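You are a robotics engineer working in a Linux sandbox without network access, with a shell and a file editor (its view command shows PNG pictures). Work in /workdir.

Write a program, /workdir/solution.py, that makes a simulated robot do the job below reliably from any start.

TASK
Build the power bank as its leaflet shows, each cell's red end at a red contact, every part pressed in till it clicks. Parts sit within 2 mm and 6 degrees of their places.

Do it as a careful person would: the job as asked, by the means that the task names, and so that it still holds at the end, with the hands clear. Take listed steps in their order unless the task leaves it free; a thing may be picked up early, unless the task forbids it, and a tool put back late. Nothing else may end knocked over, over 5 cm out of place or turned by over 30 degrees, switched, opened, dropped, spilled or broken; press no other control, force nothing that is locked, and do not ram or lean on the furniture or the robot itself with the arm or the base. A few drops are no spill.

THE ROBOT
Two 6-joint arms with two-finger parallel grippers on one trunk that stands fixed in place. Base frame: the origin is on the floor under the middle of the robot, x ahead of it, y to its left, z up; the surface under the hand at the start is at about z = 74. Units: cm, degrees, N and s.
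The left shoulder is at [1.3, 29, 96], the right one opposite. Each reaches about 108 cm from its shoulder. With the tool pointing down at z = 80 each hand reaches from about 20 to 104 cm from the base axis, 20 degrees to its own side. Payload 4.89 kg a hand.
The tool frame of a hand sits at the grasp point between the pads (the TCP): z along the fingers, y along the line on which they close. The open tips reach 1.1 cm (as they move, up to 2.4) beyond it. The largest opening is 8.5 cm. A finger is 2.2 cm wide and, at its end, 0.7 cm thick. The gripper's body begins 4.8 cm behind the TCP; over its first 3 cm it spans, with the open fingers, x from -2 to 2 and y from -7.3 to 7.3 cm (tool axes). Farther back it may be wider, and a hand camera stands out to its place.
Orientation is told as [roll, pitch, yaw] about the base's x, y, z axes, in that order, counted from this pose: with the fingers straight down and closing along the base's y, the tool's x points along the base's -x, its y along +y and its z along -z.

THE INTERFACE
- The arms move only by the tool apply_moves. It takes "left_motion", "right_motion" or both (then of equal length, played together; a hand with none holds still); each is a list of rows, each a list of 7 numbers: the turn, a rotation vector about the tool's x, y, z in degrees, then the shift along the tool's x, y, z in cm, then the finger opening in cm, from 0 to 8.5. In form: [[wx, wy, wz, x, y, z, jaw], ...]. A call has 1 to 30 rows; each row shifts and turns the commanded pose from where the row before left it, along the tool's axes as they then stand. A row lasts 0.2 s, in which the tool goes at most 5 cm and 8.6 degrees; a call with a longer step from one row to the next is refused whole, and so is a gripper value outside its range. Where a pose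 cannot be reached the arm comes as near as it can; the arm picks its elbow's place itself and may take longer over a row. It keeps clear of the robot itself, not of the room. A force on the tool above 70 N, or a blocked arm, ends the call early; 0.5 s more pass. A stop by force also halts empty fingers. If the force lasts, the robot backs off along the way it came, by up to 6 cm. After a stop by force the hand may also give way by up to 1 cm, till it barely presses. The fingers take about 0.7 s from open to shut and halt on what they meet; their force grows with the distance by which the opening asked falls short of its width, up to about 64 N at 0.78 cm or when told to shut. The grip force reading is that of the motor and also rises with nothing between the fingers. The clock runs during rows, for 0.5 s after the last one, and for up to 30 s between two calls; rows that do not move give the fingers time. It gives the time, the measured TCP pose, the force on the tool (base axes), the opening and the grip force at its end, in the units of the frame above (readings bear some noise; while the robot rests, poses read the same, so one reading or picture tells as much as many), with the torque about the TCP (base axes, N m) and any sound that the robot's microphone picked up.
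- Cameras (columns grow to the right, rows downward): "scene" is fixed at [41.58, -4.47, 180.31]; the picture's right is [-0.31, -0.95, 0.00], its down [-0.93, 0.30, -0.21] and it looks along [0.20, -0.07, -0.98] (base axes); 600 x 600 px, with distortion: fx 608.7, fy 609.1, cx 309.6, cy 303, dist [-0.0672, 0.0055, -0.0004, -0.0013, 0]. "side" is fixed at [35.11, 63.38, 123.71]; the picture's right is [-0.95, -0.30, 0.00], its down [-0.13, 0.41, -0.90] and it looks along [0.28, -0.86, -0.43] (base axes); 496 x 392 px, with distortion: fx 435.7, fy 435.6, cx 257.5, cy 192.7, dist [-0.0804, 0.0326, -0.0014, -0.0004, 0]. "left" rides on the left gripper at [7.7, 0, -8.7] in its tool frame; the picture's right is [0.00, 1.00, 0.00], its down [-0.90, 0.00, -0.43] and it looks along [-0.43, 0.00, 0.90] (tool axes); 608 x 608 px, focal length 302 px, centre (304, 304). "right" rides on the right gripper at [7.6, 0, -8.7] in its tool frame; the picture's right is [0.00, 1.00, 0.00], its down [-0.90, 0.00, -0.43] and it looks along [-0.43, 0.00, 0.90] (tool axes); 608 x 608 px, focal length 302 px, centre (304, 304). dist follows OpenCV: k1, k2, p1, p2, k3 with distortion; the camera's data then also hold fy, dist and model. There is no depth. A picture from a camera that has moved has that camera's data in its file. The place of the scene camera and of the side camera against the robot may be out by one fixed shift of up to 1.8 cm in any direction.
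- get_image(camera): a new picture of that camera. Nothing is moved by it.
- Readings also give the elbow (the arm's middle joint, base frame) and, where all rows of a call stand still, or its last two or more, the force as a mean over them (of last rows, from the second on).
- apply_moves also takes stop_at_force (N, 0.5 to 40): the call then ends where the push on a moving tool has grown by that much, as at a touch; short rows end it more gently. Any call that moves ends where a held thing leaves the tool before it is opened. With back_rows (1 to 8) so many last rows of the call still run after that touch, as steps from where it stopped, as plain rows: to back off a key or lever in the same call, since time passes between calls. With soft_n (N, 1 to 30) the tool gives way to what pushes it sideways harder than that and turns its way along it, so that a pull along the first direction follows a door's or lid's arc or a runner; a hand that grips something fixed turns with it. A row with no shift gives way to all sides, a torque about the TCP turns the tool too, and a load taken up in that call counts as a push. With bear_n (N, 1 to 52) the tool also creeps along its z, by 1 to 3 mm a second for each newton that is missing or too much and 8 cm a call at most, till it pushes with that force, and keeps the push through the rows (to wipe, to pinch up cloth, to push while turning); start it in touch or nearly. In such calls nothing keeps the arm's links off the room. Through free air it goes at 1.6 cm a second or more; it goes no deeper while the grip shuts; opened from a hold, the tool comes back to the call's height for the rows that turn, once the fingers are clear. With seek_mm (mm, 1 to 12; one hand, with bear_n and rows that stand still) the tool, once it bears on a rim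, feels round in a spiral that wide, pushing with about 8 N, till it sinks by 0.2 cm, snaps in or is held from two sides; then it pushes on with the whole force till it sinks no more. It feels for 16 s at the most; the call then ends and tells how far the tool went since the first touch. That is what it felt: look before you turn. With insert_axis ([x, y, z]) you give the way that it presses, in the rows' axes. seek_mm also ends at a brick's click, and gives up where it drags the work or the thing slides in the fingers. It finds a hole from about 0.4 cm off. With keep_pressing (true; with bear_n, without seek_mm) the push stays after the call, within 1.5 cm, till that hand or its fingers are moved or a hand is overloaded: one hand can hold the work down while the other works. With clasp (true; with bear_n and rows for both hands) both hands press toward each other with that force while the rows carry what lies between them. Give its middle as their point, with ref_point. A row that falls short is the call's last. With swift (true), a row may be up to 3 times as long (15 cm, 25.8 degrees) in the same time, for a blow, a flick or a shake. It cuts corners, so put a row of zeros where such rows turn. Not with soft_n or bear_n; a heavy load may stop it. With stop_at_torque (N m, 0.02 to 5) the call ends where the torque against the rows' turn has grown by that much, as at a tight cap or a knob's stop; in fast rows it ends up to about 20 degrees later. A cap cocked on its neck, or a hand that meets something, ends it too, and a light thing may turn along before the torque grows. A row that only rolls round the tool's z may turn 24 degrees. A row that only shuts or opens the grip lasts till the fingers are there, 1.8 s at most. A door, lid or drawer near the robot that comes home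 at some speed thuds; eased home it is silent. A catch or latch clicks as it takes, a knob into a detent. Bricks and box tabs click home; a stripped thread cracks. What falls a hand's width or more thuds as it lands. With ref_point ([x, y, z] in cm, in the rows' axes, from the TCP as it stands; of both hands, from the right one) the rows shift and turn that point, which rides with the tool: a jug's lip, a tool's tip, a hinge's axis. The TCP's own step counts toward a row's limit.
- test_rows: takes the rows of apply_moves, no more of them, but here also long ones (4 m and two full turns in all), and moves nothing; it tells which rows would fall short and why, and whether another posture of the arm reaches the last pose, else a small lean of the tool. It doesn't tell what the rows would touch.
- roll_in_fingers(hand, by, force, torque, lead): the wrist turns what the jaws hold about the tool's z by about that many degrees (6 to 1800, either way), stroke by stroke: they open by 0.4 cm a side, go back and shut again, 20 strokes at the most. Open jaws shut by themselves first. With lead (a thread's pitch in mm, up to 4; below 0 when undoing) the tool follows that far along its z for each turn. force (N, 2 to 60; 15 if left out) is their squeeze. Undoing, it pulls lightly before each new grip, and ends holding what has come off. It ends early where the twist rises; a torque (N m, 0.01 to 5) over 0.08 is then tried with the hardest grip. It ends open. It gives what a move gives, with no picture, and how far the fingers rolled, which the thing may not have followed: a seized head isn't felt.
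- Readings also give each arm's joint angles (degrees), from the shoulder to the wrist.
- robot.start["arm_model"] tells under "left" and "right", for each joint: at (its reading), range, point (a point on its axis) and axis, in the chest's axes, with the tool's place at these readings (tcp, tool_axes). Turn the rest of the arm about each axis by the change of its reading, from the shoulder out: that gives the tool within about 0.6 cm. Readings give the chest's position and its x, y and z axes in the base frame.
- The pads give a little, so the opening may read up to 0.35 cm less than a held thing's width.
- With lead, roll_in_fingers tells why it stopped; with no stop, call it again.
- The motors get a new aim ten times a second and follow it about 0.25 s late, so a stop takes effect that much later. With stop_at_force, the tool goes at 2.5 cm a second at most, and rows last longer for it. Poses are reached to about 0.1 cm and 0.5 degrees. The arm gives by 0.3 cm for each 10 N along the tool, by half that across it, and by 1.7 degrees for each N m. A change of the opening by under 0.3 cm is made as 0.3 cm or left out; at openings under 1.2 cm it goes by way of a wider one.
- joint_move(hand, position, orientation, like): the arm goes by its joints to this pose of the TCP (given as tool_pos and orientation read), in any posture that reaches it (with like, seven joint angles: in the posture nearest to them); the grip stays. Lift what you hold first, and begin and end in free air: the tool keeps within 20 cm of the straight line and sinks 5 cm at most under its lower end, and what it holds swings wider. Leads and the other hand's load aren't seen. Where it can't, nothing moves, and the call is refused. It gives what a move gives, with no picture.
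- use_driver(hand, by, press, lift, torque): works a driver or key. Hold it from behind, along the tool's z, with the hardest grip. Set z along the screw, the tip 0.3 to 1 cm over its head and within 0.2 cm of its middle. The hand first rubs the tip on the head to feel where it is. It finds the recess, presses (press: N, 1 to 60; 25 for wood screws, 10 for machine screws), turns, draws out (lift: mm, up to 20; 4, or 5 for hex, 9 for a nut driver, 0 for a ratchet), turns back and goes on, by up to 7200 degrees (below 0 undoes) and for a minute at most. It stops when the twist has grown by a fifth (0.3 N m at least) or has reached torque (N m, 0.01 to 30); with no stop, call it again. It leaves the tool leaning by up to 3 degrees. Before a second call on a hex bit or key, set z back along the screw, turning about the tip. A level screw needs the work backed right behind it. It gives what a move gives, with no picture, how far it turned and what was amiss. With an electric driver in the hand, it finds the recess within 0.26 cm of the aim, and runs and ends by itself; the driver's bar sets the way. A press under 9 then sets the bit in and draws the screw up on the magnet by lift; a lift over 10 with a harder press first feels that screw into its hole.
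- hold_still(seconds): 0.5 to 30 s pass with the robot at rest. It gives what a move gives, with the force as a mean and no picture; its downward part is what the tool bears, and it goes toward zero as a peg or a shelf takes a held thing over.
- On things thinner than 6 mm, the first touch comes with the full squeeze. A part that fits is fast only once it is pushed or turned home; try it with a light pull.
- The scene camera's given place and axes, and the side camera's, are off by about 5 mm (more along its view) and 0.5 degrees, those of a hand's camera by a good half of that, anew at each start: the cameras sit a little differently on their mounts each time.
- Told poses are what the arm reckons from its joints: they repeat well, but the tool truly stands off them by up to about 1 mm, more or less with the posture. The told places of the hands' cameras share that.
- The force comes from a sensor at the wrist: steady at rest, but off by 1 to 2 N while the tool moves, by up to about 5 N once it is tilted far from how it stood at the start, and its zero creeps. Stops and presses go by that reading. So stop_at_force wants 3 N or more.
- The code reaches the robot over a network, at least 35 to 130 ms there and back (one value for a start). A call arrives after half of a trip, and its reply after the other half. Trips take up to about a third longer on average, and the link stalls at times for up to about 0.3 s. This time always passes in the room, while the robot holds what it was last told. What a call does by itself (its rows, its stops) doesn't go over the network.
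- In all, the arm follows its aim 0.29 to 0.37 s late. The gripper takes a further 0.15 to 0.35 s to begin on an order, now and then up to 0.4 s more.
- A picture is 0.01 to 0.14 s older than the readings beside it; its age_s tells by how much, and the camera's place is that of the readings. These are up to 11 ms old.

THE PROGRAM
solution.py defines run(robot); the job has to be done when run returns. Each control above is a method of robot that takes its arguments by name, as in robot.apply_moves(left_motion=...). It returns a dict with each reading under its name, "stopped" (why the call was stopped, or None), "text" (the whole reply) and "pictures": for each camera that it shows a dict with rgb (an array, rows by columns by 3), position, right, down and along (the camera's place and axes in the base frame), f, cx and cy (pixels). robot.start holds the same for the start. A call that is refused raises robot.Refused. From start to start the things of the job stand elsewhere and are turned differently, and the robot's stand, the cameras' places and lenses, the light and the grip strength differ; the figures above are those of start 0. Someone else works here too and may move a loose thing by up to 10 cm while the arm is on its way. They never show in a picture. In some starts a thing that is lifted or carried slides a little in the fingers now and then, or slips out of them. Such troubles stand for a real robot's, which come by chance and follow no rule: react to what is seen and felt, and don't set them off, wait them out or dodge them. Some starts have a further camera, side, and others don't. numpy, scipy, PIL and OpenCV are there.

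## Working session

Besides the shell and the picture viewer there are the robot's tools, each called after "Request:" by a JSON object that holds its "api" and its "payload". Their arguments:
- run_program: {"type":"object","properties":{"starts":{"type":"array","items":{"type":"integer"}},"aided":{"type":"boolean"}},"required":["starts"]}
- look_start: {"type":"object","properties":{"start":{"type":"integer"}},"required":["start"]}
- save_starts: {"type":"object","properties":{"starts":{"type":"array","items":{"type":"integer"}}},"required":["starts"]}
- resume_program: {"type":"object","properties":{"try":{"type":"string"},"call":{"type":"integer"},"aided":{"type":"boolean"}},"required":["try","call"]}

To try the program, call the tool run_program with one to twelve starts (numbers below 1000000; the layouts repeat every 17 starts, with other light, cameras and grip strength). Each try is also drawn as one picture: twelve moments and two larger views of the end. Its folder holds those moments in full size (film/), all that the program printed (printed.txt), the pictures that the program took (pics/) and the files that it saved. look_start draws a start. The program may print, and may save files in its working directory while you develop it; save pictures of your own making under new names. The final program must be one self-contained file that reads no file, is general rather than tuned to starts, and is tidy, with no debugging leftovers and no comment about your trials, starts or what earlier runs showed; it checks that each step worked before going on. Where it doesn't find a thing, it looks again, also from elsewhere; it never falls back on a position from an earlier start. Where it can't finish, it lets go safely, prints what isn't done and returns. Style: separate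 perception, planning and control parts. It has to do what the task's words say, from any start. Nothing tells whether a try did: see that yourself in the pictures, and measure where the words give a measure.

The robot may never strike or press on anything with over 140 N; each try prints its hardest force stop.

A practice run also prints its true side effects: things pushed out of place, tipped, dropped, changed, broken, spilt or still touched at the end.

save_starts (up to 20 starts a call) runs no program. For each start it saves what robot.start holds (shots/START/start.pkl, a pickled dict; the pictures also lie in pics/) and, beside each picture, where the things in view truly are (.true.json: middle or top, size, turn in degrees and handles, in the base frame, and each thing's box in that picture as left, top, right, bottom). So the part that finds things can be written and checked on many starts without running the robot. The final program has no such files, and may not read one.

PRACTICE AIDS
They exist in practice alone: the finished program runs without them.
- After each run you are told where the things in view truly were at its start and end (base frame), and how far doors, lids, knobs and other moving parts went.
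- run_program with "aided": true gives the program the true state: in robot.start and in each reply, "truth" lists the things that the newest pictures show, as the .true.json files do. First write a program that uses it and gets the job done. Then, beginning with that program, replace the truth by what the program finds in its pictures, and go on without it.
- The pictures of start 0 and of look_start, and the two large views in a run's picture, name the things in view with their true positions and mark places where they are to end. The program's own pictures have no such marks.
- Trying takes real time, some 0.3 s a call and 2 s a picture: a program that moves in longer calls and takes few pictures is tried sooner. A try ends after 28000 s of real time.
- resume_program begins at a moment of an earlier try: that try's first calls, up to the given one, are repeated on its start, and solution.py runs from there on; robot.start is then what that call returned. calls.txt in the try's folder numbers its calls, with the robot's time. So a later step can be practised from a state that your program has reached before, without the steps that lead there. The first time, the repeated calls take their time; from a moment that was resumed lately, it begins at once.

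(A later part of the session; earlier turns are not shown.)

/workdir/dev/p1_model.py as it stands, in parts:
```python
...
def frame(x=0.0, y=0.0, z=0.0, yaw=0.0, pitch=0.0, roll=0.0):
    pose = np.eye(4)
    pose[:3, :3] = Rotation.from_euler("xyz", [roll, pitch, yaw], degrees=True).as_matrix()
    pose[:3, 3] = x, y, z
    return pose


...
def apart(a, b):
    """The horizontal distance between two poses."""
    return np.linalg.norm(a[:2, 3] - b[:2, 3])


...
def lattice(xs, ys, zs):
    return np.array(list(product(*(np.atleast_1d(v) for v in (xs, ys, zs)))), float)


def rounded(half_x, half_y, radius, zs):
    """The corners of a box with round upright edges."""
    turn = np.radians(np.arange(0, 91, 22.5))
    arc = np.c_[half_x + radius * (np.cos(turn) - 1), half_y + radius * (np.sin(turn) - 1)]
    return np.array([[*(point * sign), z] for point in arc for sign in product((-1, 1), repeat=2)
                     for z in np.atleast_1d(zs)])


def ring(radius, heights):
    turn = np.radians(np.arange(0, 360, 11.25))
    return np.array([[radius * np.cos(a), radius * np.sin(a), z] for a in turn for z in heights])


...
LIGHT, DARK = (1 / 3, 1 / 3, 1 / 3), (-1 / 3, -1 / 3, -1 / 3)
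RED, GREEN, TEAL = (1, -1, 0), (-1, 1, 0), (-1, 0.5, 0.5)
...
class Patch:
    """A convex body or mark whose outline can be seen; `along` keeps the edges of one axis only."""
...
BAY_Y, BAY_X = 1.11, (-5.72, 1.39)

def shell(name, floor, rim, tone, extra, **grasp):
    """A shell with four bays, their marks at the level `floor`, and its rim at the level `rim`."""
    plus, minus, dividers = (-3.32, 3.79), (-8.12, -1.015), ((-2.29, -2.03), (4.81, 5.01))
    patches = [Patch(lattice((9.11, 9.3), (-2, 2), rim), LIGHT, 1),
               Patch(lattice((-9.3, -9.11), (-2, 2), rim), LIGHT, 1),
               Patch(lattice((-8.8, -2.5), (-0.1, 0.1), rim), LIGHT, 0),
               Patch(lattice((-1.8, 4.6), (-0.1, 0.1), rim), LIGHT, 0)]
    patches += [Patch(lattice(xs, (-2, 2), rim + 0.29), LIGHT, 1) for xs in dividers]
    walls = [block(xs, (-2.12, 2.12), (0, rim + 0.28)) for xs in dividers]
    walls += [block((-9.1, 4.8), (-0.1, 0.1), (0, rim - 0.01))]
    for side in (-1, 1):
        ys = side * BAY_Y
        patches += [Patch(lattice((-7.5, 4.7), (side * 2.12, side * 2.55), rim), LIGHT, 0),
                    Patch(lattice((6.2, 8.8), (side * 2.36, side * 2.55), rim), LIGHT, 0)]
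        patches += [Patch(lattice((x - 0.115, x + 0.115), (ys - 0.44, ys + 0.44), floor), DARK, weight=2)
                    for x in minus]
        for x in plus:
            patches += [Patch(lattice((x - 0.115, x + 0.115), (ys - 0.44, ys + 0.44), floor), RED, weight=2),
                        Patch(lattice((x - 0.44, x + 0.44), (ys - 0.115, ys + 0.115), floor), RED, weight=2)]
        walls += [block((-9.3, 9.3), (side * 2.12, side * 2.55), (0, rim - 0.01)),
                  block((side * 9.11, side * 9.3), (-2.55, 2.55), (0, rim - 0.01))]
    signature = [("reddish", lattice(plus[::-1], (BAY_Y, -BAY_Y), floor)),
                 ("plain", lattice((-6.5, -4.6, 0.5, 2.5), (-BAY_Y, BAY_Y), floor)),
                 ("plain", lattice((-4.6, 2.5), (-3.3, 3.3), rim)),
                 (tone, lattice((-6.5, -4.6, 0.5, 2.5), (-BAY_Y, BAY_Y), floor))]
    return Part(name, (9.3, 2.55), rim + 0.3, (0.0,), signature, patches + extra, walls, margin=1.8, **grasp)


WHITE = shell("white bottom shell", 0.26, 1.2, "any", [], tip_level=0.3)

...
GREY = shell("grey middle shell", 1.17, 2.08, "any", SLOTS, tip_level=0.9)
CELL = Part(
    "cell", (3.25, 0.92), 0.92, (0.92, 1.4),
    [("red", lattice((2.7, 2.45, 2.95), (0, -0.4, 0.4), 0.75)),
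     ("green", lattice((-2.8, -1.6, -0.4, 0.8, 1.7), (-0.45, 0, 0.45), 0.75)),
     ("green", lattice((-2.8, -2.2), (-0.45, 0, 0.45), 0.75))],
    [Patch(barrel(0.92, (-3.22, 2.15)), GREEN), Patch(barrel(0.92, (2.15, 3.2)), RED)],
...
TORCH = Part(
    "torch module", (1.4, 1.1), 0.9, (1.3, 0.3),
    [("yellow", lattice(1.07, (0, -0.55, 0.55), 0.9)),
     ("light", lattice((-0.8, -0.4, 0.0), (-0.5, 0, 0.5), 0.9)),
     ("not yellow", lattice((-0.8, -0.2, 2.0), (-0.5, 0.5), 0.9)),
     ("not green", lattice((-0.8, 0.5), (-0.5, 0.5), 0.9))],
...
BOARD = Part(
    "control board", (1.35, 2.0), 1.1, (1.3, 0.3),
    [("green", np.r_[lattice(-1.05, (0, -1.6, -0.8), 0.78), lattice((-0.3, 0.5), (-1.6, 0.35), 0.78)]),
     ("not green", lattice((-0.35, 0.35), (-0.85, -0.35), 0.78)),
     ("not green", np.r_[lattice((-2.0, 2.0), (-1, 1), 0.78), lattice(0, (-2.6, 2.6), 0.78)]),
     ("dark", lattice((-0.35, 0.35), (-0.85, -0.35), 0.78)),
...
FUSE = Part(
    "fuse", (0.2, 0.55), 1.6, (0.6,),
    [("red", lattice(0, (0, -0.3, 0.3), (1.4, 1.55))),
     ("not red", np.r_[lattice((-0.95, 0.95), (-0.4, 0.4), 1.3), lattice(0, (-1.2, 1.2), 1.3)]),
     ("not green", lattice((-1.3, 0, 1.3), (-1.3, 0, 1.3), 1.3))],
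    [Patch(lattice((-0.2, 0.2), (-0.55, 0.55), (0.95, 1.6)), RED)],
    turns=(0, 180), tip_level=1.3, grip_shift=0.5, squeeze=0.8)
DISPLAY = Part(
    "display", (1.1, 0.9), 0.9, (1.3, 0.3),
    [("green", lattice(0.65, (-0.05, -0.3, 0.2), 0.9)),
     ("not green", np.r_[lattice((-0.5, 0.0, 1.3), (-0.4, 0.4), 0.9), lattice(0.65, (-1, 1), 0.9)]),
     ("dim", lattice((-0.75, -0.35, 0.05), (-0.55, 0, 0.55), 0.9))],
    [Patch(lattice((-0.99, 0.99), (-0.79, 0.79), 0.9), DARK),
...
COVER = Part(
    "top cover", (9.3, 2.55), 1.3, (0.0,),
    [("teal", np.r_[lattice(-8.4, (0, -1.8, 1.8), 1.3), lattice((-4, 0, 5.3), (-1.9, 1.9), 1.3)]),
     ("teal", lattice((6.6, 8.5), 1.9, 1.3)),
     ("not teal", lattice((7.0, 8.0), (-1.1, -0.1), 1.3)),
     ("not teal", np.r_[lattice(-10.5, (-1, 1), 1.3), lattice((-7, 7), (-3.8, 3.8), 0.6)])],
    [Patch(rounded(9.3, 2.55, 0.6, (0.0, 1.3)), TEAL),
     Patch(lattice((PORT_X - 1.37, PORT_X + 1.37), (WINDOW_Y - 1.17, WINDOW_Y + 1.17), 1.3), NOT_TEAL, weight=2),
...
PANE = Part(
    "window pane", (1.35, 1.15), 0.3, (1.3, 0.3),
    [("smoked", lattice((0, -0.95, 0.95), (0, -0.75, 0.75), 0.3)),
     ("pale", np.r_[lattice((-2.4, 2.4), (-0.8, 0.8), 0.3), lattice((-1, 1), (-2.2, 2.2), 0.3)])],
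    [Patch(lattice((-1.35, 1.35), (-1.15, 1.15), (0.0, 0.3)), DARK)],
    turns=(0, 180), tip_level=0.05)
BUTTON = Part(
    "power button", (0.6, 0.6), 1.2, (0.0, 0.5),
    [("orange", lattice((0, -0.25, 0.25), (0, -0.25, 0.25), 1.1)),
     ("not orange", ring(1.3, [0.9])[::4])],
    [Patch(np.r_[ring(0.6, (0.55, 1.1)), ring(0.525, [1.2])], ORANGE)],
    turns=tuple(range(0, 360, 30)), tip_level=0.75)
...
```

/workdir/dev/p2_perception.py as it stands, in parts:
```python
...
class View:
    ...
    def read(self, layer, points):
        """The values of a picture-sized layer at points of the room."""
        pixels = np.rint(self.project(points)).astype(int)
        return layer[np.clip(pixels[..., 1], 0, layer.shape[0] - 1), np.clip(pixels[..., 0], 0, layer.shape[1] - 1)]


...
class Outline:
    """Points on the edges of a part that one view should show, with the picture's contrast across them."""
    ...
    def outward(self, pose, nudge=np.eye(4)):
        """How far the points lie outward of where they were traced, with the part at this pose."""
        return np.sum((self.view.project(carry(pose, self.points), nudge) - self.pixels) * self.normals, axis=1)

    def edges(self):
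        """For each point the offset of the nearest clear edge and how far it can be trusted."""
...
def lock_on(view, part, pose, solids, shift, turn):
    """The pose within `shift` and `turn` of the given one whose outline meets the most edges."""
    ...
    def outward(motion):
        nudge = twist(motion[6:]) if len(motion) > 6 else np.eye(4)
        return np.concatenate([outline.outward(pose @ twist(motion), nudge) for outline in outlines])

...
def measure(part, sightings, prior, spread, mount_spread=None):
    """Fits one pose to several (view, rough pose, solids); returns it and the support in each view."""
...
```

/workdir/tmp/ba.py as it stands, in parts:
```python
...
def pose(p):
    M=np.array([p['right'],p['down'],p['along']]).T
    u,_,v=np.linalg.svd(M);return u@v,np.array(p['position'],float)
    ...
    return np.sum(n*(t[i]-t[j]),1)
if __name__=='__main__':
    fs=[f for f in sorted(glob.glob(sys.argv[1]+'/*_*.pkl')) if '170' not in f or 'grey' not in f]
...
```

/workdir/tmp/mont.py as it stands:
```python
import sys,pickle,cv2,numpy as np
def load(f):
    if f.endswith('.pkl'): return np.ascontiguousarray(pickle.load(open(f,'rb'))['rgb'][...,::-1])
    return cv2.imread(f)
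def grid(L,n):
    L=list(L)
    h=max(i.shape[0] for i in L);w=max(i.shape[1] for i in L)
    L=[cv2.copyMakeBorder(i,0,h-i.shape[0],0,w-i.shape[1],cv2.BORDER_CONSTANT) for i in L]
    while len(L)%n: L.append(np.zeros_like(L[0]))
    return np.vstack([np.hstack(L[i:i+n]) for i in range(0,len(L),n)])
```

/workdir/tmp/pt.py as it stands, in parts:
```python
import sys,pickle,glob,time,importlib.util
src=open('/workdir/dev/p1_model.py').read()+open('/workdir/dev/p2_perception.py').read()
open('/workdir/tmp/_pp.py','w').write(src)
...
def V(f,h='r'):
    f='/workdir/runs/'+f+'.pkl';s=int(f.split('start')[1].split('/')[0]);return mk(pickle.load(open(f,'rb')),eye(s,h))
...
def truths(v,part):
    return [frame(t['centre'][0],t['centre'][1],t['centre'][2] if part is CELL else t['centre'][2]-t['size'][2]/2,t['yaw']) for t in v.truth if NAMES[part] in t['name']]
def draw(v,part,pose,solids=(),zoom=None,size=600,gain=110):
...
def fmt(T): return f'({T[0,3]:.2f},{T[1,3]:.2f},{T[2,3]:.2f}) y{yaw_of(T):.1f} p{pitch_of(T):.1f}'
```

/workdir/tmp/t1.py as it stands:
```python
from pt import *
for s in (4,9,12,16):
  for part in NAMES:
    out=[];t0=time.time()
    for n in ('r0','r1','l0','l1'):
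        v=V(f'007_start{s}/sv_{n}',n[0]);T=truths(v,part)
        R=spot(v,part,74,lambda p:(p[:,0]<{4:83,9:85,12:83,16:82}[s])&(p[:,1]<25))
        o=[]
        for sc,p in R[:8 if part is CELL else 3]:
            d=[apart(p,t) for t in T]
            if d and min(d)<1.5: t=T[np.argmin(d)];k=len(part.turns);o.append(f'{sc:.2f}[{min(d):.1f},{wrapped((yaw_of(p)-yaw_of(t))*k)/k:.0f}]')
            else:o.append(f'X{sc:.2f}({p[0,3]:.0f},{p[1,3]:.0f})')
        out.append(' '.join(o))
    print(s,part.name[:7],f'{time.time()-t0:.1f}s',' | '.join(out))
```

```bash
cd /workdir; python - <<'E'
s=open('dev/p2_perception.py').read()
s=s.replace('''        pairs = lattice(np.arange(len(places)), np.arange(len(yaws)), 0).astype(int) if len(places) < 2 else \\
            np.indices((len(places), len(yaws))).reshape(2, -1).T
''','''        pairs = np.indices((len(places), len(yaws))).reshape(2, -1).T
''')
open('dev/p2_perception.py','w').write(s)
s=open('dev/p1_model.py').read()
s=s.replace('''    signature = [("reddish", lattice(plus[::-1], (BAY_Y, -BAY_Y), floor)),
                 ("plain", lattice((-6.5, -4.6, 0.5, 2.5), (-BAY_Y, BAY_Y), floor)),
                 ("plain", lattice((-4.6, 2.5), (-3.3, 3.3), rim)),
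                 (tone, lattice((-6.5, -4.6, 0.5, 2.5), (-BAY_Y, BAY_Y), floor))]
''','''    signature = [("reddish", lattice(plus[1], (BAY_Y, -BAY_Y), floor)),
                 ("reddish", lattice(plus[0], (BAY_Y, -BAY_Y), floor)),
                 ("plain", lattice((-6.5, -4.6, 0.5, 2.5), (-BAY_Y, BAY_Y), floor)),
                 ("plain", lattice((-4.6, 2.5), (-3.3, 3.3), rim))]
''').replace('def shell(name, floor, rim, tone, extra','def shell(name, floor, rim, extra').replace(', "any", ',', ')
open('dev/p1_model.py','w').write(s)
E
cd tmp; cat >> pt.py <<'E'
def alltruth(s):
    import json
    T={}
    for f in glob.glob(f'/workdir/shots/{s}/pics/*.true.json'):
        for t in json.load(open(f))['things']: T[t['name'],tuple(t['centre'])]=t
    for f in glob.glob(f'/workdir/runs/007_start{s}/*.pkl'):
        for t in pickle.load(open(f,'rb'))['truth']: T[t['name'],tuple(t['centre'])]=t
    return list(T.values())
E
sed -i "s/v=V(f'007_start{s}\/sv_{n}',n\[0\]);/v=V(f'007_start{s}\/sv_{n}',n[0]);v.truth=AT;/; s/^for s in (4,9,12,16):/for s in (4,9,12,16):\n  AT=alltruth(s)/" t1.py; python t1.py
```

```text
4 white b 0.3s X1.00(43,-18) 1.00[0.4,0] X0.20(80,-22) | X0.25(77,-18) X0.20(76,-12) X0.17(80,-23) | X1.00(60,-13) X0.31(43,-19) X0.25(74,-17) | X0.43(77,-17) X0.25(81,7) X0.19(75,8)
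4 grey mi 0.2s 1.00[0.6,-0] X1.00(60,-13) X0.19(79,-22) | X0.25(76,-20) X0.17(80,-23) X0.17(76,-13) | X1.00(60,-13) X0.30(79,7) 0.30[0.5,-6] | X0.38(77,-16) X0.25(80,7) X0.20(75,7)
4 cell 0.2s  |  | 1.00[0.5,1] 1.00[0.3,0] 1.00[0.4,0] X1.00(71,3) 0.99[0.4,-6] 0.87[0.4,2] X0.48(68,2) X0.47(68,4) | 1.00[0.1,0] 1.00[0.1,1] 1.00[0.2,0] X1.00(71,2) 1.00[0.2,2] X0.94(78,3) X0.53(69,2) X0.44(68,4)
4 torch m 0.1s  | 1.00[0.2,2] X0.78(72,-11) X0.59(72,-9) |  | 1.00[0.4,1] X0.61(72,-11) X0.31(74,-12)
4 control 0.2s  | 1.00[0.3,4] |  | 1.00[0.4,-6]
4 fuse 0.1s X0.77(41,-14) X0.75(42,-16) X0.69(44,-13) | 1.00[0.1,-9] 1.00[0.1,29] X0.63(62,-16) | 1.00[1.4,-47] X0.95(76,11) X0.89(48,-1) | 1.00[1.0,-60] X0.89(66,19) X0.89(67,4)
4 display 0.6s X0.88(66,-3) X0.81(70,-1) X0.81(52,-6) | 1.00[0.3,4] 0.99[1.2,178] X0.94(76,-15) | X0.88(78,13) X0.86(74,4) X0.85(48,-1) | 1.00[0.3,-2] X0.88(75,-15) X0.88(77,-16)
4 top cov 0.2s 0.78[0.3,-1] X0.34(71,-47) X0.16(72,-51) | 1.00[0.1,-1] X0.39(70,-46) |  | 
4 window  6.9s 1.00[0.5,-81] 1.00[1.1,52] X0.78(43,-20) | 1.00[0.1,-2] X0.82(69,-15) X0.79(79,-10) | X0.77(68,-15) X0.70(56,-12) X0.67(68,-11) | X0.75(69,-15) X0.73(69,-13) X0.69(79,-19)
4 power b 0.1s 1.00[0.2,-10] | 0.75[0.2,5] | X0.68(66,-25) | 
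9 white b 0.2s X1.00(52,-42) 0.93[0.3,-180] X0.42(68,-3) | X0.25(76,-23) X0.16(80,-28) | X1.00(52,-14) X0.37(69,2) X0.30(74,2) | X0.48(73,-18) X0.22(71,-1) X0.22(74,2)
9 grey mi 0.2s X1.00(51,-13) 1.00[0.1,0] X0.42(67,-4) | X0.25(76,-24) X0.16(80,-28) | X1.00(52,-13) X0.29(69,3) X0.25(52,6) | X0.39(73,-17) X0.22(71,-1) X0.22(68,3)
9 cell 0.2s 1.00[0.7,5] 0.74[1.0,3] X0.52(69,2) X0.40(69,0) X0.31(68,1) X0.25(68,-1) |  | 1.00[0.4,-2] 1.00[0.1,0] 1.00[0.2,6] 1.00[0.2,-4] 1.00[0.2,1] X1.00(71,3) X1.00(75,2) 0.98[0.1,-5] | 1.00[0.3,0] 1.00[0.2,-1] X1.00(71,3) 1.00[0.2,-0] 1.00[0.2,-0] X1.00(75,2) X0.47(69,4) X0.47(73,4)
9 torch m 0.1s  | 1.00[0.1,-2] X0.73(70,-17) X0.63(73,-17) | 1.00[0.3,-9] X0.98(71,-17) X0.80(74,-16) | 1.00[0.3,-4] X0.95(71,-17) X0.73(72,-18)
9 control 0.2s  | 0.96[0.2,10] |  | 
9 fuse 0.1s X1.00(66,-1) 1.00[0.3,10] 1.00[0.2,2] | 1.00[0.1,-5] 1.00[0.1,-2] | X0.89(49,9) X0.89(55,4) X0.89(67,-0) | X0.89(66,17) X0.89(67,-0) X0.89(71,5)
9 display 0.5s X0.87(66,-0) X0.82(70,-2) X0.79(71,-0) | X0.99(74,-20) 1.00[0.9,-0] 0.95[1.2,166] | X0.83(65,17) X0.79(52,9) X0.75(43,6) | 1.00[0.2,0] X0.87(68,18) X0.81(65,18)
9 top cov 0.2s 0.89[0.4,1] X0.21(68,-46) | 1.00[0.1,0] X0.19(74,-52) X0.18(69,-46) |  | 
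9 window  7.1s 1.00[0.6,1] 1.00[0.8,-73] X0.67(51,-11) | 1.00[0.1,-1] X0.82(77,-14) X0.67(76,-20) | X0.87(71,-14) X0.80(72,-16) X0.78(52,-16) | X0.75(72,-13) X0.75(77,-14) X0.54(63,23)
9 power b 0.1s 1.00[0.1,13] |  | 1.00[0.3,-3] | 1.00[0.4,-3]
12 white b 0.2s 1.00[0.6,-1] X1.00(45,-49) X0.72(69,-6) | X0.44(66,-10) X0.22(74,-28) X0.19(61,-6) | X0.74(66,-7) X0.44(71,-14) X0.37(74,-27) | X0.35(61,-7) X0.25(72,-14) X0.25(67,-0)
12 grey mi 0.2s X1.00(47,-26) 1.00[0.3,0] X0.75(68,-7) | X0.44(67,-11) X0.19(62,-7) | X0.75(65,-7) X0.44(70,-13) X0.38(73,-25) | X0.32(61,-7) X0.25(63,-3) X0.25(68,0)
12 cell 0.2s 1.00[0.8,0] X1.00(70,-8) 0.89[0.5,-2] 0.81[1.4,0] X0.58(68,-9) X0.53(60,-9) X0.51(64,-9) X0.47(68,-10) | X1.00(71,-8) X0.53(68,-9) X0.36(65,-9) X0.23(69,-11) | 1.00[0.4,1] 1.00[0.3,0] 1.00[0.3,-1] 1.00[0.2,3] 1.00[0.2,2] 0.59[1.0,-2] X0.49(61,-5) X0.49(65,-8) | 1.00[0.5,-1] 1.00[0.4,-0] 1.00[0.4,0] 1.00[0.4,-1] 1.00[0.4,0] X1.00(71,-7) 1.00[0.5,0] X0.53(61,-5)
12 torch m 0.1s  | 0.97[0.9,0] X0.77(70,-22) X0.66(71,-21) | 1.00[1.5,167] 1.00[0.6,-5] X1.00(71,-19) | X0.83(58,18) X0.83(58,23) X0.81(57,16)
12 control 0.2s 0.21[0.5,-26] |  | 0.46[1.0,19] | 
12 fuse 0.1s X1.00(69,-11) 1.00[1.1,9] 1.00[1.4,8] | 1.00[0.7,-3] X0.89(71,-11) 0.86[0.7,-1] | X0.90(58,-3) X0.89(55,14) X0.89(63,-9) | X0.89(59,-4) X0.89(63,-9) X0.89(63,5)
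12 display 0.6s X0.91(74,-22) X0.90(71,-25) X0.88(71,-24) | X1.00(72,-24) 0.97[0.8,5] X0.86(66,-11) | X0.87(72,-23) X0.87(73,-25) X0.81(71,-21) | 1.00[0.5,-0] X0.83(60,-4) X0.77(81,6)
12 top cov 0.1s X0.58(70,-54) X0.44(73,-55) | 1.00[0.4,0] |  | 
12 window  7.1s 1.00[1.3,15] 0.96[0.3,2] X0.70(67,-15) | 1.00[0.5,-3] X0.75(71,-15) X0.74(73,-24) | X0.86(69,-17) X0.75(69,-12) X0.75(70,-13) | X0.70(71,-12) X0.68(70,-17) X0.68(73,-13)
12 power b 0.1s 1.00[1.0,-10] |  | 1.00[0.6,-10] X0.51(59,22) X0.49(59,17) | X0.34(58,22) X0.27(58,17)
16 white b 0.2s 1.00[0.1,0] X1.00(56,-41) X0.25(75,-25) | X0.25(53,-45) X0.25(72,-27) X0.25(82,-11) | X0.40(64,-3) X0.36(63,6) X0.32(70,-21) | X0.25(77,-15) X0.22(64,7) X0.22(64,-3)
16 grey mi 0.2s X1.00(50,-23) 1.00[1.3,179] X0.25(73,-26) | X0.46(81,-13) X0.25(54,-45) X0.22(82,-7) | X0.38(64,-3) X0.36(69,-20) X0.30(72,-26) | X0.25(77,-14) X0.22(64,7) X0.22(58,-3)
16 cell 0.2s 1.00[0.5,3] X1.00(66,-2) X0.57(65,-3) X0.55(59,-3) X0.48(64,-4) X0.46(59,-5) 0.42[1.2,-11] X0.36(64,-5) | X1.00(76,-8) | 1.00[0.3,0] 1.00[0.4,-1] 1.00[0.5,0] 1.00[0.5,4] 1.00[0.5,2] X1.00(78,10) X0.96(65,-3) X0.51(63,-1) | 1.00[0.4,-8] 1.00[0.4,0] 1.00[0.6,-0] X1.00(65,-3) 1.00[0.5,-0] X1.00(76,-8) 1.00[0.7,0] X0.87(55,-1)
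16 torch m 0.1s  | 1.00[0.0,3] X0.88(69,-20) X0.60(71,-20) | 1.00[0.3,-7] X1.00(69,-20) 0.97[1.3,-16] | X0.16(63,10)
16 control 0.2s 0.86[1.2,-0] |  | 0.93[0.5,-0] | 
16 fuse 0.1s 1.00[0.4,4] 1.00[0.4,-5] X0.96(61,-6) | 1.00[0.1,-3] X1.00(77,-12) X0.80(78,-11) | X1.00(56,0) X0.89(51,15) X0.89(61,10) | X0.89(58,0) X0.89(61,9) X0.89(61,-6)
16 display 0.5s X0.87(70,-25) X0.87(72,-24) X0.85(61,-5) | X1.00(71,-23) 0.98[1.2,171] 0.97[0.7,-4] | X0.87(71,-24) X0.81(46,12) X0.80(76,8) | X0.88(73,-5) X0.87(74,-4) X0.81(76,-5)
16 top cov 0.2s 0.68[0.9,-0] X0.22(84,-45) | 1.00[0.1,-0] X0.37(84,-44) X0.23(72,-48) |  | 
16 window  6.6s 1.00[0.5,-89] 0.90[1.1,2] X0.66(44,-24) | 1.00[0.0,-2] X0.77(80,-20) X0.76(59,-25) | X0.99(70,-18) X0.74(69,-16) X0.61(63,12) | X0.76(80,-19) X0.75(80,-17) X0.75(80,-21)
16 power b 0.1s 1.00[0.1,14] |  | X0.44(53,22) | 
```

```bash
cd /workdir/tmp; cat > t2.py <<'E'
from pt import *
SP=np.array([1,1,1,.3,.3,10])
sets={WHITE:[f'004_start16/cal_{i}' for i in range(15)]+[f'004_start16/wh_{n}' for n in ('-90','0','90','top')],
 GREY:[f'004_start16/gr_{n}' for n in ('-90','0','top')]+[f'004_start16/gm_{n}' for n in ('-90','0','90','top')],
 TORCH:[f'004_start16/torch_{n}' for n in ('-90','0','90','top')],BOARD:[f'004_start16/board_{n}' for n in ('-90','0','90','top')],
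 DISPLAY:[f'004_start16/disp_{n}' for n in ('-90','0','90','top')],FUSE:[f'004_start16/fuse_{n}' for n in ('-90','0','90','top')],
 PANE:[f'004_start16/pane_{n}' for n in ('-90','0','90','top')],BUTTON:['004_start16/btn_0','007_start16/button','007_start16/btnside0','007_start16/btnside1','008_start16/greyheld'],
 COVER:['004_start16/cover_top','013_start16/coverfar','013_start16/covernear','007_start16/cover'],CELL:['004_start16/torch_-90','004_start16/torch_top','004_start16/disp_-90','004_start16/torch_0','004_start16/disp_top']}
AT=alltruth(16);ims=[]
def stats(part,views,pose,solids=()):
    S={}
    for v in views:
        o=Outline(v,part,pose,solids,2.5);off,tr=o.edges()
        sl=np.array([o.outward(pose@frame(*s))/0.01 for s in ((.01,0,0),(0,.01,0))]).T
        for k in range(len(off)):
            ax=np.argmax(abs(sl[k]));S.setdefault((o.patch[k],'uv'[ax]+'-+'[int(sl[k,ax]>0)]),[]).append((off[k]/abs(sl[k,ax]),tr[k]/o.weight[k]))
    for i,p in enumerate(part.patches):
        r=[]
        for key in ('u-','u+','v-','v+'):
            a=np.array(S.get((i,key),[]))
            if len(a): g=a[:,1]>0.2;r.append(f'{key} {np.median(a[g,0]) if g.any() else 9:+.3f}~{a[g,0].std() if g.any() else 9:.2f} {g.mean():.0%}')
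        print('   ',i,p.points.mean(0),' | '.join(r))
if __name__=='__main__':
  for part,fs in sets.items():
    vs=[V(f) for f in fs];vs[0].truth=AT;T=min(truths(vs[0],part),key=lambda t:apart(t,vs[0].hand) if part is not CELL else apart(t,frame(76.5,-8)))
    t0=time.time();S=[(v,lock_on(v,part,T,(),0.5,4),()) for v in vs];t1=time.time()
    P,sup=measure(part,S,T,SP if part is not CELL else SP*[1,1,1,.1,30,1]);print(part.name,fmt(T),'->',fmt(P),np.array(sup),f'{t1-t0:.1f} {time.time()-t1:.1f}s')
    if len(sys.argv)>1: stats(part,vs,P)
    ims.append(draw(vs[0],part,P,size=440));ims.append(draw(vs[-1],part,P,size=440))
  cv2.imwrite('a.png',grid(ims[4:],4));cv2.imwrite('b.png',grid(ims[:4],4))
E
python t2.py 1
```

```text
white bottom shell (49.90,-23.00,73.95) y163.0 p-0.0 -> (49.87,-22.99,73.99) y163.3 p0.0 [0.9  0.88 0.89 0.89 0.87 0.88 0.86 0.86 0.88 0.84 0.89 0.87 0.88 0.88 0.86 0.86 0.86 0.82 0.84] 0.8 0.6s
    0 [9.21 0.   1.2 ] u- +0.001~0.02 97% | u+ +0.002~0.02 100%
    1 [-9.21  0.    1.2 ] u- +0.025~0.05 99% | u+ -0.011~0.04 96%
    2 [-5.65  0.    1.2 ] v- +0.017~0.02 100% | v+ +0.010~0.02 100%
    3 [1.4 0.  1.2] v- +0.014~0.03 99% | v+ +0.012~0.02 100%
    4 [-2.16  0.    1.49] u- +0.005~0.01 100% | u+ +0.007~0.02 97%
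    5 [4.91 0.   1.49] u- -0.003~0.01 100% | u+ -0.008~0.02 100%
    6 [-1.4  -2.33  1.2 ] v- -0.001~0.02 100% | v+ +0.011~0.02 99%
    7 [ 7.5  -2.46  1.2 ] v- +0.002~0.01 100% | v+ +0.005~0.01 100%
    8 [-8.12 -1.11  0.26] u- -0.001~0.03 100% | u+ -0.004~0.02 100% | v- +0.002~0.02 100% | v+ +0.004~0.02 100%
    9 [-1.01 -1.11  0.26] u- -0.010~0.01 100% | u+ -0.003~0.02 100% | v- +0.001~0.01 100% | v+ +0.001~0.01 100%
    10 [-3.32 -1.11  0.26] u- -0.001~0.02 90% | u+ +0.004~0.04 97% | v- -0.003~0.02 100% | v+ +0.002~0.01 100%
    11 [-3.32 -1.11  0.26] u- -0.009~0.02 100% | u+ -0.000~0.03 100% | v- +0.006~0.02 95% | v+ +0.003~0.01 97%
    12 [ 3.79 -1.11  0.26] u- +0.000~0.01 97% | u+ +0.009~0.02 98% | v- -0.001~0.02 100% | v+ -0.002~0.01 100%
    13 [ 3.79 -1.11  0.26] u- -0.008~0.02 100% | u+ +0.006~0.02 100% | v- +0.003~0.02 97% | v+ +0.004~0.02 93%
    14 [-1.4   2.33  1.2 ] v- +0.013~0.02 99% | v+ +0.000~0.01 100%
    15 [7.5  2.46 1.2 ] v- +0.004~0.01 100% | v+ -0.003~0.01 100%
    16 [-8.12  1.11  0.26] u- -0.002~0.03 100% | u+ -0.003~0.02 100% | v- -0.002~0.01 100% | v+ +0.004~0.01 100%
    17 [-1.01  1.11  0.26] u- -0.010~0.01 100% | u+ -0.003~0.02 100% | v- -0.006~0.01 100% | v+ +0.002~0.01 100%
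    18 [-3.32  1.11  0.26] u- -0.001~0.03 90% | u+ +0.006~0.04 97% | v- -0.012~0.02 100% | v+ +0.006~0.02 100%
    19 [-3.32  1.11  0.26] u- -0.009~0.02 100% | u+ +0.006~0.02 100% | v- +0.002~0.02 99% | v+ +0.011~0.02 97%
    20 [3.79 1.11 0.26] u- -0.006~0.02 96% | u+ +0.011~0.02 99% | v- -0.004~0.01 100% | v+ -0.001~0.02 100%
    21 [3.79 1.11 0.26] u- -0.013~0.02 100% | u+ +0.006~0.02 100% | v- +0.001~0.01 96% | v+ +0.005~0.02 96%
grey middle shell (55.50,-40.60,74.00) y-86.0 p0.0 -> (55.49,-40.56,74.02) y-86.0 p0.1 [0.6  0.77 0.86 0.47 0.74 0.76 0.81] 0.6 0.3s
    0 [9.21 0.   2.08] u- -0.003~0.03 92% | u+ -0.003~0.05 94%
    1 [-9.21  0.    2.08] u- +0.004~0.03 91% | u+ -0.016~0.03 87%
    2 [-5.65  0.    2.08] v- -0.005~0.01 81% | v+ -0.002~0.02 77%
    3 [1.4  0.   2.08] v- +0.000~0.02 90% | v+ -0.004~0.02 97%
    4 [-2.16  0.    2.37] u- -0.000~0.01 99% | u+ -0.001~0.02 96%
    5 [4.91 0.   2.37] u- -0.003~0.01 100% | u+ -0.015~0.01 100%
    6 [-1.4  -2.33  2.08] v- -0.011~0.03 88% | v+ -0.002~0.02 95%
    7 [ 7.5  -2.46  2.08] v- -0.011~0.02 99% | v+ +0.012~0.02 100%
    8 [-8.12 -1.11  1.17] u- -0.024~0.01 100% | u+ +0.024~0.01 100% | v- +0.007~0.00 100% | v+ +0.011~0.01 100%
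    9 [-1.01 -1.11  1.17] u- -0.009~0.01 100% | u+ +0.013~0.01 100% | v- +0.018~0.00 91% | v+ +0.007~0.02 100%
    10 [-3.32 -1.11  1.17] u- +0.001~0.02 86% | u+ +0.012~0.01 85% | v- +0.009~0.03 89% | v+ +0.004~0.01 50%
    11 [-3.32 -1.11  1.17] u- -0.000~0.01 100% | u+ +0.017~0.01 100% | v- +0.010~0.03 83% | v+ +0.000~0.02 71%
    12 [ 3.79 -1.11  1.17] u- +0.008~0.02 82% | u+ +0.005~0.02 83% | v- +0.011~0.03 100% | v+ +0.009~0.02 93%
    13 [ 3.79 -1.11  1.17] u- +0.014~0.01 100% | u+ +0.005~0.01 94% | v- +0.014~0.03 81% | v+ +0.001~0.03 85%
    14 [-1.4   2.33  2.08] v- -0.008~0.02 85% | v+ -0.000~0.02 98%
    15 [7.5  2.46 2.08] v- +0.008~0.02 100% | v+ -0.009~0.02 100%
    16 [-8.12  1.11  1.17] u- -0.018~0.01 100% | u+ +0.024~0.01 100% | v- +0.011~0.00 100% | v+ +0.003~0.01 100%
    17 [-1.01  1.11  1.17] u- -0.014~0.01 98% | u+ +0.015~0.01 100% | v- +0.017~0.02 100% | v+ +0.004~0.02 93%
    18 [-3.32  1.11  1.17] u- -0.003~0.02 91% | u+ +0.018~0.01 93% | v- +0.020~0.03 100% | v+ +0.002~0.02 56%
    19 [-3.32  1.11  1.17] u- -0.004~0.00 100% | u+ +0.019~0.00 100% | v- +0.006~0.03 91% | v+ -0.001~0.03 75%
    20 [3.79 1.11 1.17] u- +0.004~0.02 87% | u+ +0.010~0.01 87% | v- -0.025~0.03 100% | v+ +0.014~0.02 100%
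    21 [3.79 1.11 1.17] u- +0.006~0.01 100% | u+ +0.014~0.01 100% | v- -0.001~0.03 85% | v+ +0.006~0.03 87%
    22 [ 5.5  -0.9   1.94] u- +0.011~0.00 97% | u+ +0.004~0.01 100% | v- -0.003~0.02 89% | v+ -0.006~0.03 90%
    23 [5.5  0.9  1.94] u- +0.008~0.00 87% | u+ +0.006~0.01 100% | v- +0.010~0.03 100% | v+ +0.031~0.02 83%
torch module (70.00,-17.90,75.25) y-104.0 p0.0 -> (70.02,-17.91,75.33) y-104.5 p0.2 [0.94 0.94 0.92 0.95] 0.0 0.0s
    0 [-0.4  0.   0.9] u- -0.006~0.00 100% | u+ +0.001~0.01 100% | v- -0.005~0.01 100% | v+ -0.001~0.01 100%
    1 [1.07 0.   0.9 ] u- -0.002~0.01 100% | u+ -0.008~0.01 100% | v- -0.002~0.01 100% | v+ -0.002~0.01 100%
control board (72.20,-23.60,75.25) y-90.0 p0.0 -> (72.20,-23.60,75.29) y-90.5 p0.1 [0.75 0.75 0.74 0.78] 0.1 0.0s
    0 [0.   0.   0.71] u- -0.008~0.02 99% | u+ -0.008~0.02 95% | v- -0.003~0.01 93% | v+ -0.010~0.01 94%
    1 [ 0.   -0.6   0.78] u- +0.017~0.02 100% | u+ -0.008~0.02 100% | v- +0.003~0.01 100% | v+ +0.004~0.01 100%
    2 [ 1.09 -0.61  0.78] u- -0.000~0.02 100% | u+ +0.011~0.02 100% | v- -0.008~0.01 100% | v+ +0.023~0.01 100%
display (75.60,-18.60,75.25) y-86.0 p0.0 -> (75.58,-18.54,75.31) y-86.5 p0.1 [0.93 0.93 0.91 0.94] 0.0 0.0s
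    0 [0.  0.  0.9] u- +0.001~0.01 100% | u+ +0.001~0.01 100% | v- -0.004~0.01 100% | v+ +0.001~0.01 100%
    1 [ 0.65 -0.05  0.9 ] u- +0.004~0.01 100% | u+ +0.008~0.01 100% | v- +0.011~0.01 100% | v+ +0.009~0.01 67%
fuse (68.90,-28.30,74.60) y-96.0 p0.0 -> (68.85,-28.24,74.57) y-96.4 p0.0 [0.64 0.6  0.59 0.92] 0.0 0.0s
    0 [-0.    0.    1.27] u- -0.001~0.01 78% | u+ -0.003~0.02 69% | v- -0.001~0.01 81% | v+ -0.007~0.02 100%
window pane (73.70,-35.50,75.25) y-103.0 p0.0 -> (73.69,-35.43,75.27) y-103.6 p-0.1 [0.67 0.62 0.63 0.89] 0.0 0.0s
    0 [-0.    0.    0.15] u- +0.000~0.02 84% | u+ +0.002~0.01 74% | v- -0.009~0.02 87% | v+ +0.000~0.01 99%
power button (44.20,-44.80,74.00) y-22.0 p0.0 -> (44.17,-44.77,74.00) y-21.6 p0.0 [0.9  0.   0.87 0.9  0.92] 0.0 0.0s
    0 [-0.   -0.    0.95] u- -0.016~0.01 100% | u+ -0.017~0.01 100% | v- -0.012~0.02 100% | v+ -0.008~0.03 97%
top cover (71.00,-52.10,73.95) y-9.0 p0.0 -> (70.93,-52.14,73.95) y-8.6 p-0.2 [0.59 0.69 0.7  0.53] 0.1 0.0s
    0 [0.   0.   0.65] u- -0.045~0.02 100% | u+ -0.015~0.03 100% | v- -0.057~0.02 100% | v+ -0.041~0.07 73%
    1 [ 7.52 -0.6   1.3 ] u- -0.008~0.01 100% | u+ -0.014~0.01 100% | v- -0.009~0.01 100% | v+ -0.006~0.03 100%
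    2 [7.52 1.5  1.3 ] u- +0.004~0.02 100% | u+ +0.002~0.02 100% | v- -0.002~0.02 100% | v+ -0.001~0.04 100%
cell (61.70,-2.70,75.40) y-90.0 p0.0 -> (61.70,-2.70,75.40) y-90.0 p0.0 [0. 0. 0. 0. 0.] 0.0 0.0s
    0 [-0.53 -0.   -0.  ] 
    1 [ 2.67 -0.   -0.  ] 
```

View /workdir/tmp/a.png

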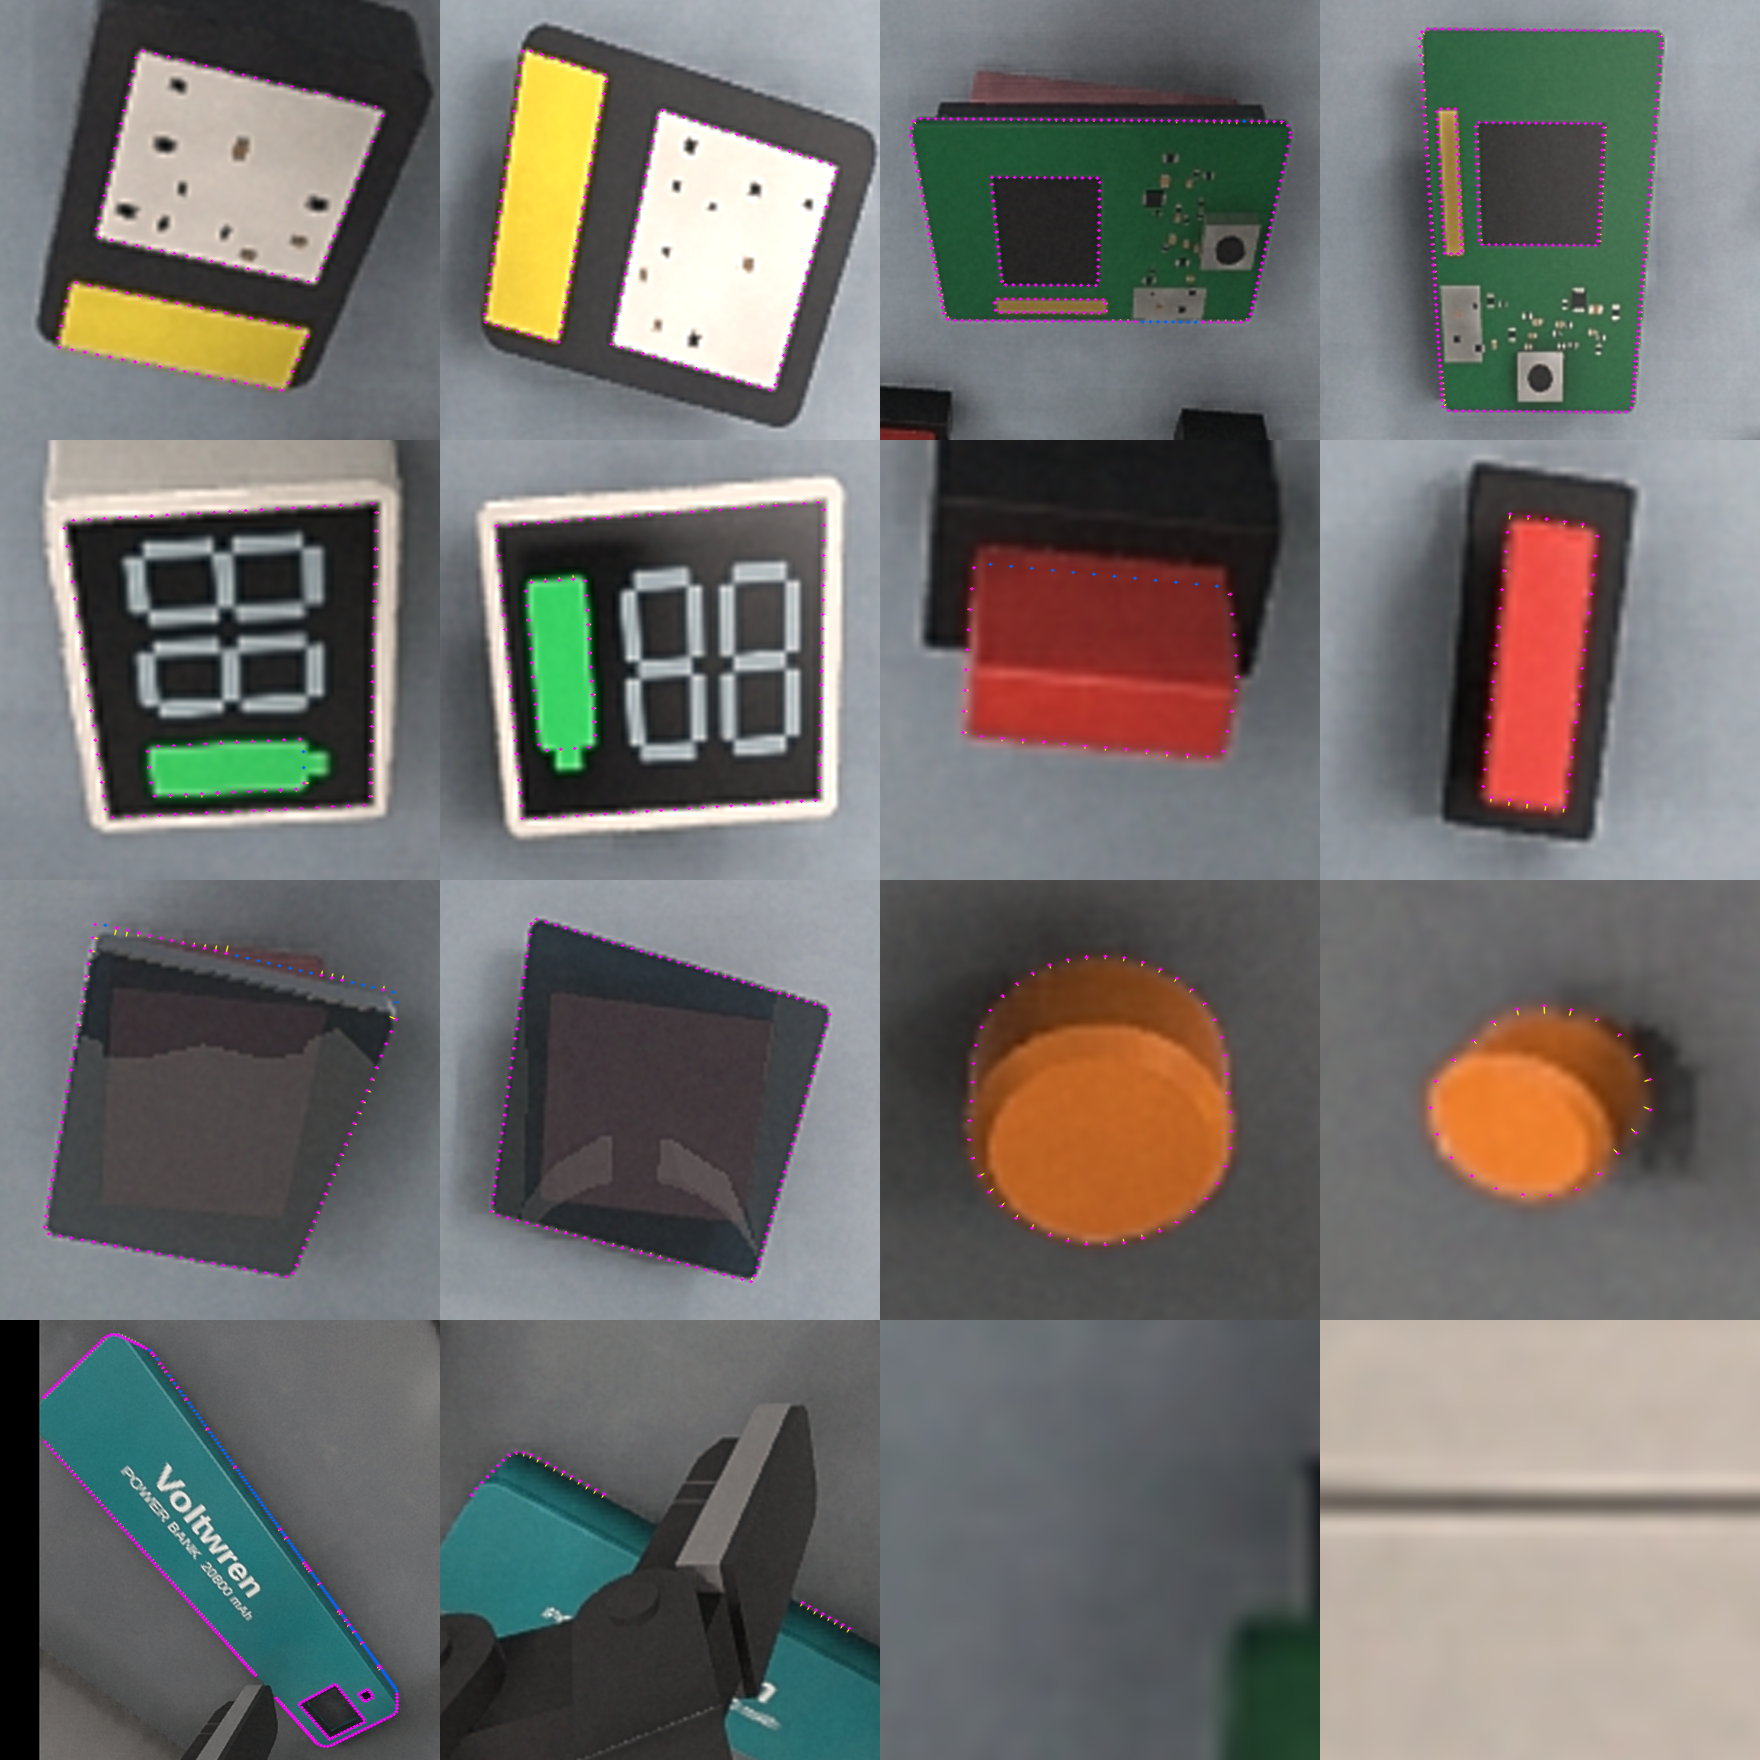

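```bash
cd /workdir; python - <<'E'
s=open('dev/p1_model.py').read()
s=s.replace("(0.95, 1.6)), RED)","(0.8, 1.6)), RED)")
s=s.replace("[Patch(rounded(9.3, 2.55, 0.6, (0.0, 1.3)), TEAL),","[Patch(rounded(9.27, 2.52, 0.6, 1.28), TEAL),")
s=s.replace("[Patch(lattice((-1.35, 1.35), (-1.15, 1.15), (0.0, 0.3)), DARK)],","[Patch(lattice((-1.35, 1.35), (-1.15, 1.15), 0.3), DARK)],")
s=s.replace("ring(0.6, (0.55, 1.1)), ring(0.525, [1.2])","ring(0.59, (0.55, 1.1)), ring(0.52, [1.2])")
open('dev/p1_model.py','w').write(s)
E
cd tmp; cat > t3.py <<'E'
from t2 import *
ims=[]
for part,fs,near in ((FUSE,sets[FUSE],None),(PANE,sets[PANE],None),(COVER,sets[COVER],None),(CELL,['008_start16/c0over','008_start16/c2over','008_start16/torchover'],None)):
    vs=[V(f) for f in fs]
    if part is CELL: break
    vs[0].truth=AT;T=min(truths(vs[0],part),key=lambda t:apart(t,vs[0].hand))
    S=[(v,lock_on(v,part,T,(),0.5,4),()) for v in vs]
    P,sup=measure(part,S,T,SP);print(part.name,fmt(T),'->',fmt(P),np.array(sup));stats(part,vs,P);ims.append(draw(vs[0],part,P,size=440))
vs=[V('008_start16/'+n) for n in ('c2in','c3in','torchlaid','torchin')]
for v in vs[2:]:
    T=min(truths(v,CELL),key=lambda t:apart(t,v.hand));P,sup=measure(CELL,[(v,lock_on(v,CELL,T,(),.4,3),())],T,[1,1,.01,.1,.1,5]);print(fmt(T),fmt(P),sup);stats(CELL,[v],P)
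ims.append(draw(v,CELL,P,size=440))
for s in (4,9,12,16):
  for k in (0,):
    v=V(f'007_start{s}/cell{k}','l');T=min(truths(v,CELL),key=lambda t:apart(t,v.hand));P,sup=measure(CELL,[(v,lock_on(v,CELL,T,(),.6,5),())],T,[1,1,.2,.1,8,5]);print(fmt(T),fmt(P),sup);stats(CELL,[v],P);ims.append(draw(v,CELL,P,size=440))
cv2.imwrite('a.png',grid(ims,4))
E
python t3.py
```

```text
fuse (68.90,-28.30,74.60) y-96.0 p0.0 -> (68.86,-28.25,74.56) y-96.6 p0.0 [0.88 0.68 0.84 0.92]
    0 [-0.   0.   1.2] u- -0.002~0.01 100% | u+ +0.009~0.02 88% | v- +0.002~0.01 100% | v+ -0.002~0.02 100%
window pane (73.70,-35.50,75.25) y-103.0 p0.0 -> (73.68,-35.44,75.28) y-103.6 p0.1 [0.84 0.81 0.85 0.89]
    0 [0.  0.  0.3] u- -0.003~0.02 100% | u+ -0.004~0.01 95% | v- -0.008~0.01 97% | v+ -0.002~0.01 100%
top cover (71.00,-52.10,73.95) y-9.0 p0.0 -> (70.94,-52.12,73.95) y-8.8 p-0.2 [0.64 0.72 0.75 0.  ]
    0 [0.   0.   1.28] u- +0.009~0.03 100% | u+ +0.035~0.02 100% | v- +0.021~0.03 100% | v+ +0.022~0.04 71%
    1 [ 7.52 -0.6   1.3 ] u- -0.008~0.01 100% | u+ -0.010~0.01 100% | v- -0.001~0.01 100% | v+ -0.020~0.03 100%
    2 [7.52 1.5  1.3 ] u- +0.002~0.02 100% | u+ +0.005~0.02 100% | v- +0.010~0.01 100% | v+ -0.016~0.04 100%
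(46.70,-11.40,75.20) y-89.0 p0.0 (46.64,-11.30,75.20) y-89.0 p-0.0 [0.6768347223083987]
    0 [-0.53 -0.   -0.  ] u- -0.002~0.02 100% | u+ +0.103~0.01 15% | v- -0.003~0.01 100% | v+ -0.004~0.01 100%
    1 [ 2.67 -0.   -0.  ] u- +9.000~9.00 0% | u+ -0.006~0.03 100% | v- -0.041~0.03 78% | v+ -0.011~0.03 78%
(44.50,-11.40,75.20) y-89.0 p0.0 (44.46,-11.34,75.20) y-89.2 p-0.0 [0.6900121838492782]
    0 [-0.53 -0.   -0.  ] u- -0.001~0.02 100% | u+ +0.102~0.00 15% | v- -0.002~0.01 100% | v+ -0.002~0.00 100%
    1 [ 2.67 -0.   -0.  ] u- +9.000~9.00 0% | u+ +0.002~0.04 100% | v- -0.016~0.03 78% | v+ -0.004~0.03 88%
(80.00,11.30,75.20) y-164.0 p0.0 (80.02,11.44,75.09) y-163.5 p-0.5 [0.5506490273548588]
    0 [-0.53 -0.   -0.  ] u- +9.000~9.00 0% | u+ +9.000~9.00 0% | v- -0.021~0.02 85% | v+ -0.028~0.03 84%
    1 [ 2.67 -0.   -0.  ] u- -0.016~0.02 100% | u+ -0.025~0.05 100% | v- -0.021~0.02 100% | v+ -0.020~0.03 100%
(66.20,19.80,75.10) y-94.0 p0.0 (66.42,19.42,75.02) y-93.9 p4.2 [0.6708463152541175]
    0 [-0.53 -0.   -0.  ] u- -0.040~0.05 69% | u+ +0.000~0.02 100% | v- -0.005~0.01 100% | v+ -0.002~0.02 100%
    1 [ 2.67 -0.   -0.  ] u- +9.000~9.00 0% | u+ -0.032~0.01 100% | v- +0.006~0.03 60% | v+ +0.026~0.03 60%
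(67.00,6.70,75.40) y-92.0 p0.0 (67.18,6.38,75.32) y-91.8 p2.3 [0.6463727533401273]
    0 [-0.53 -0.   -0.  ] u- +0.022~0.03 100% | u+ +0.138~0.00 100% | v- -0.024~0.03 100% | v+ -0.027~0.03 100%
    1 [ 2.67 -0.   -0.  ] u- +9.000~9.00 0% | u+ -0.024~0.01 100% | v- -0.022~0.03 60% | v+ -0.004~0.03 60%
(61.70,6.70,75.40) y90.0 p-0.0 (61.62,6.95,75.28) y90.4 p1.1 [0.6834298663261]
    0 [-0.53 -0.   -0.  ] u- -0.013~0.02 100% | u+ +9.000~9.00 0% | v- -0.018~0.02 94% | v+ -0.013~0.01 94%
    1 [ 2.67 -0.   -0.  ] u- -0.018~0.01 100% | u+ -0.049~0.04 100% | v- -0.016~0.02 100% | v+ +0.001~0.01 88%
```

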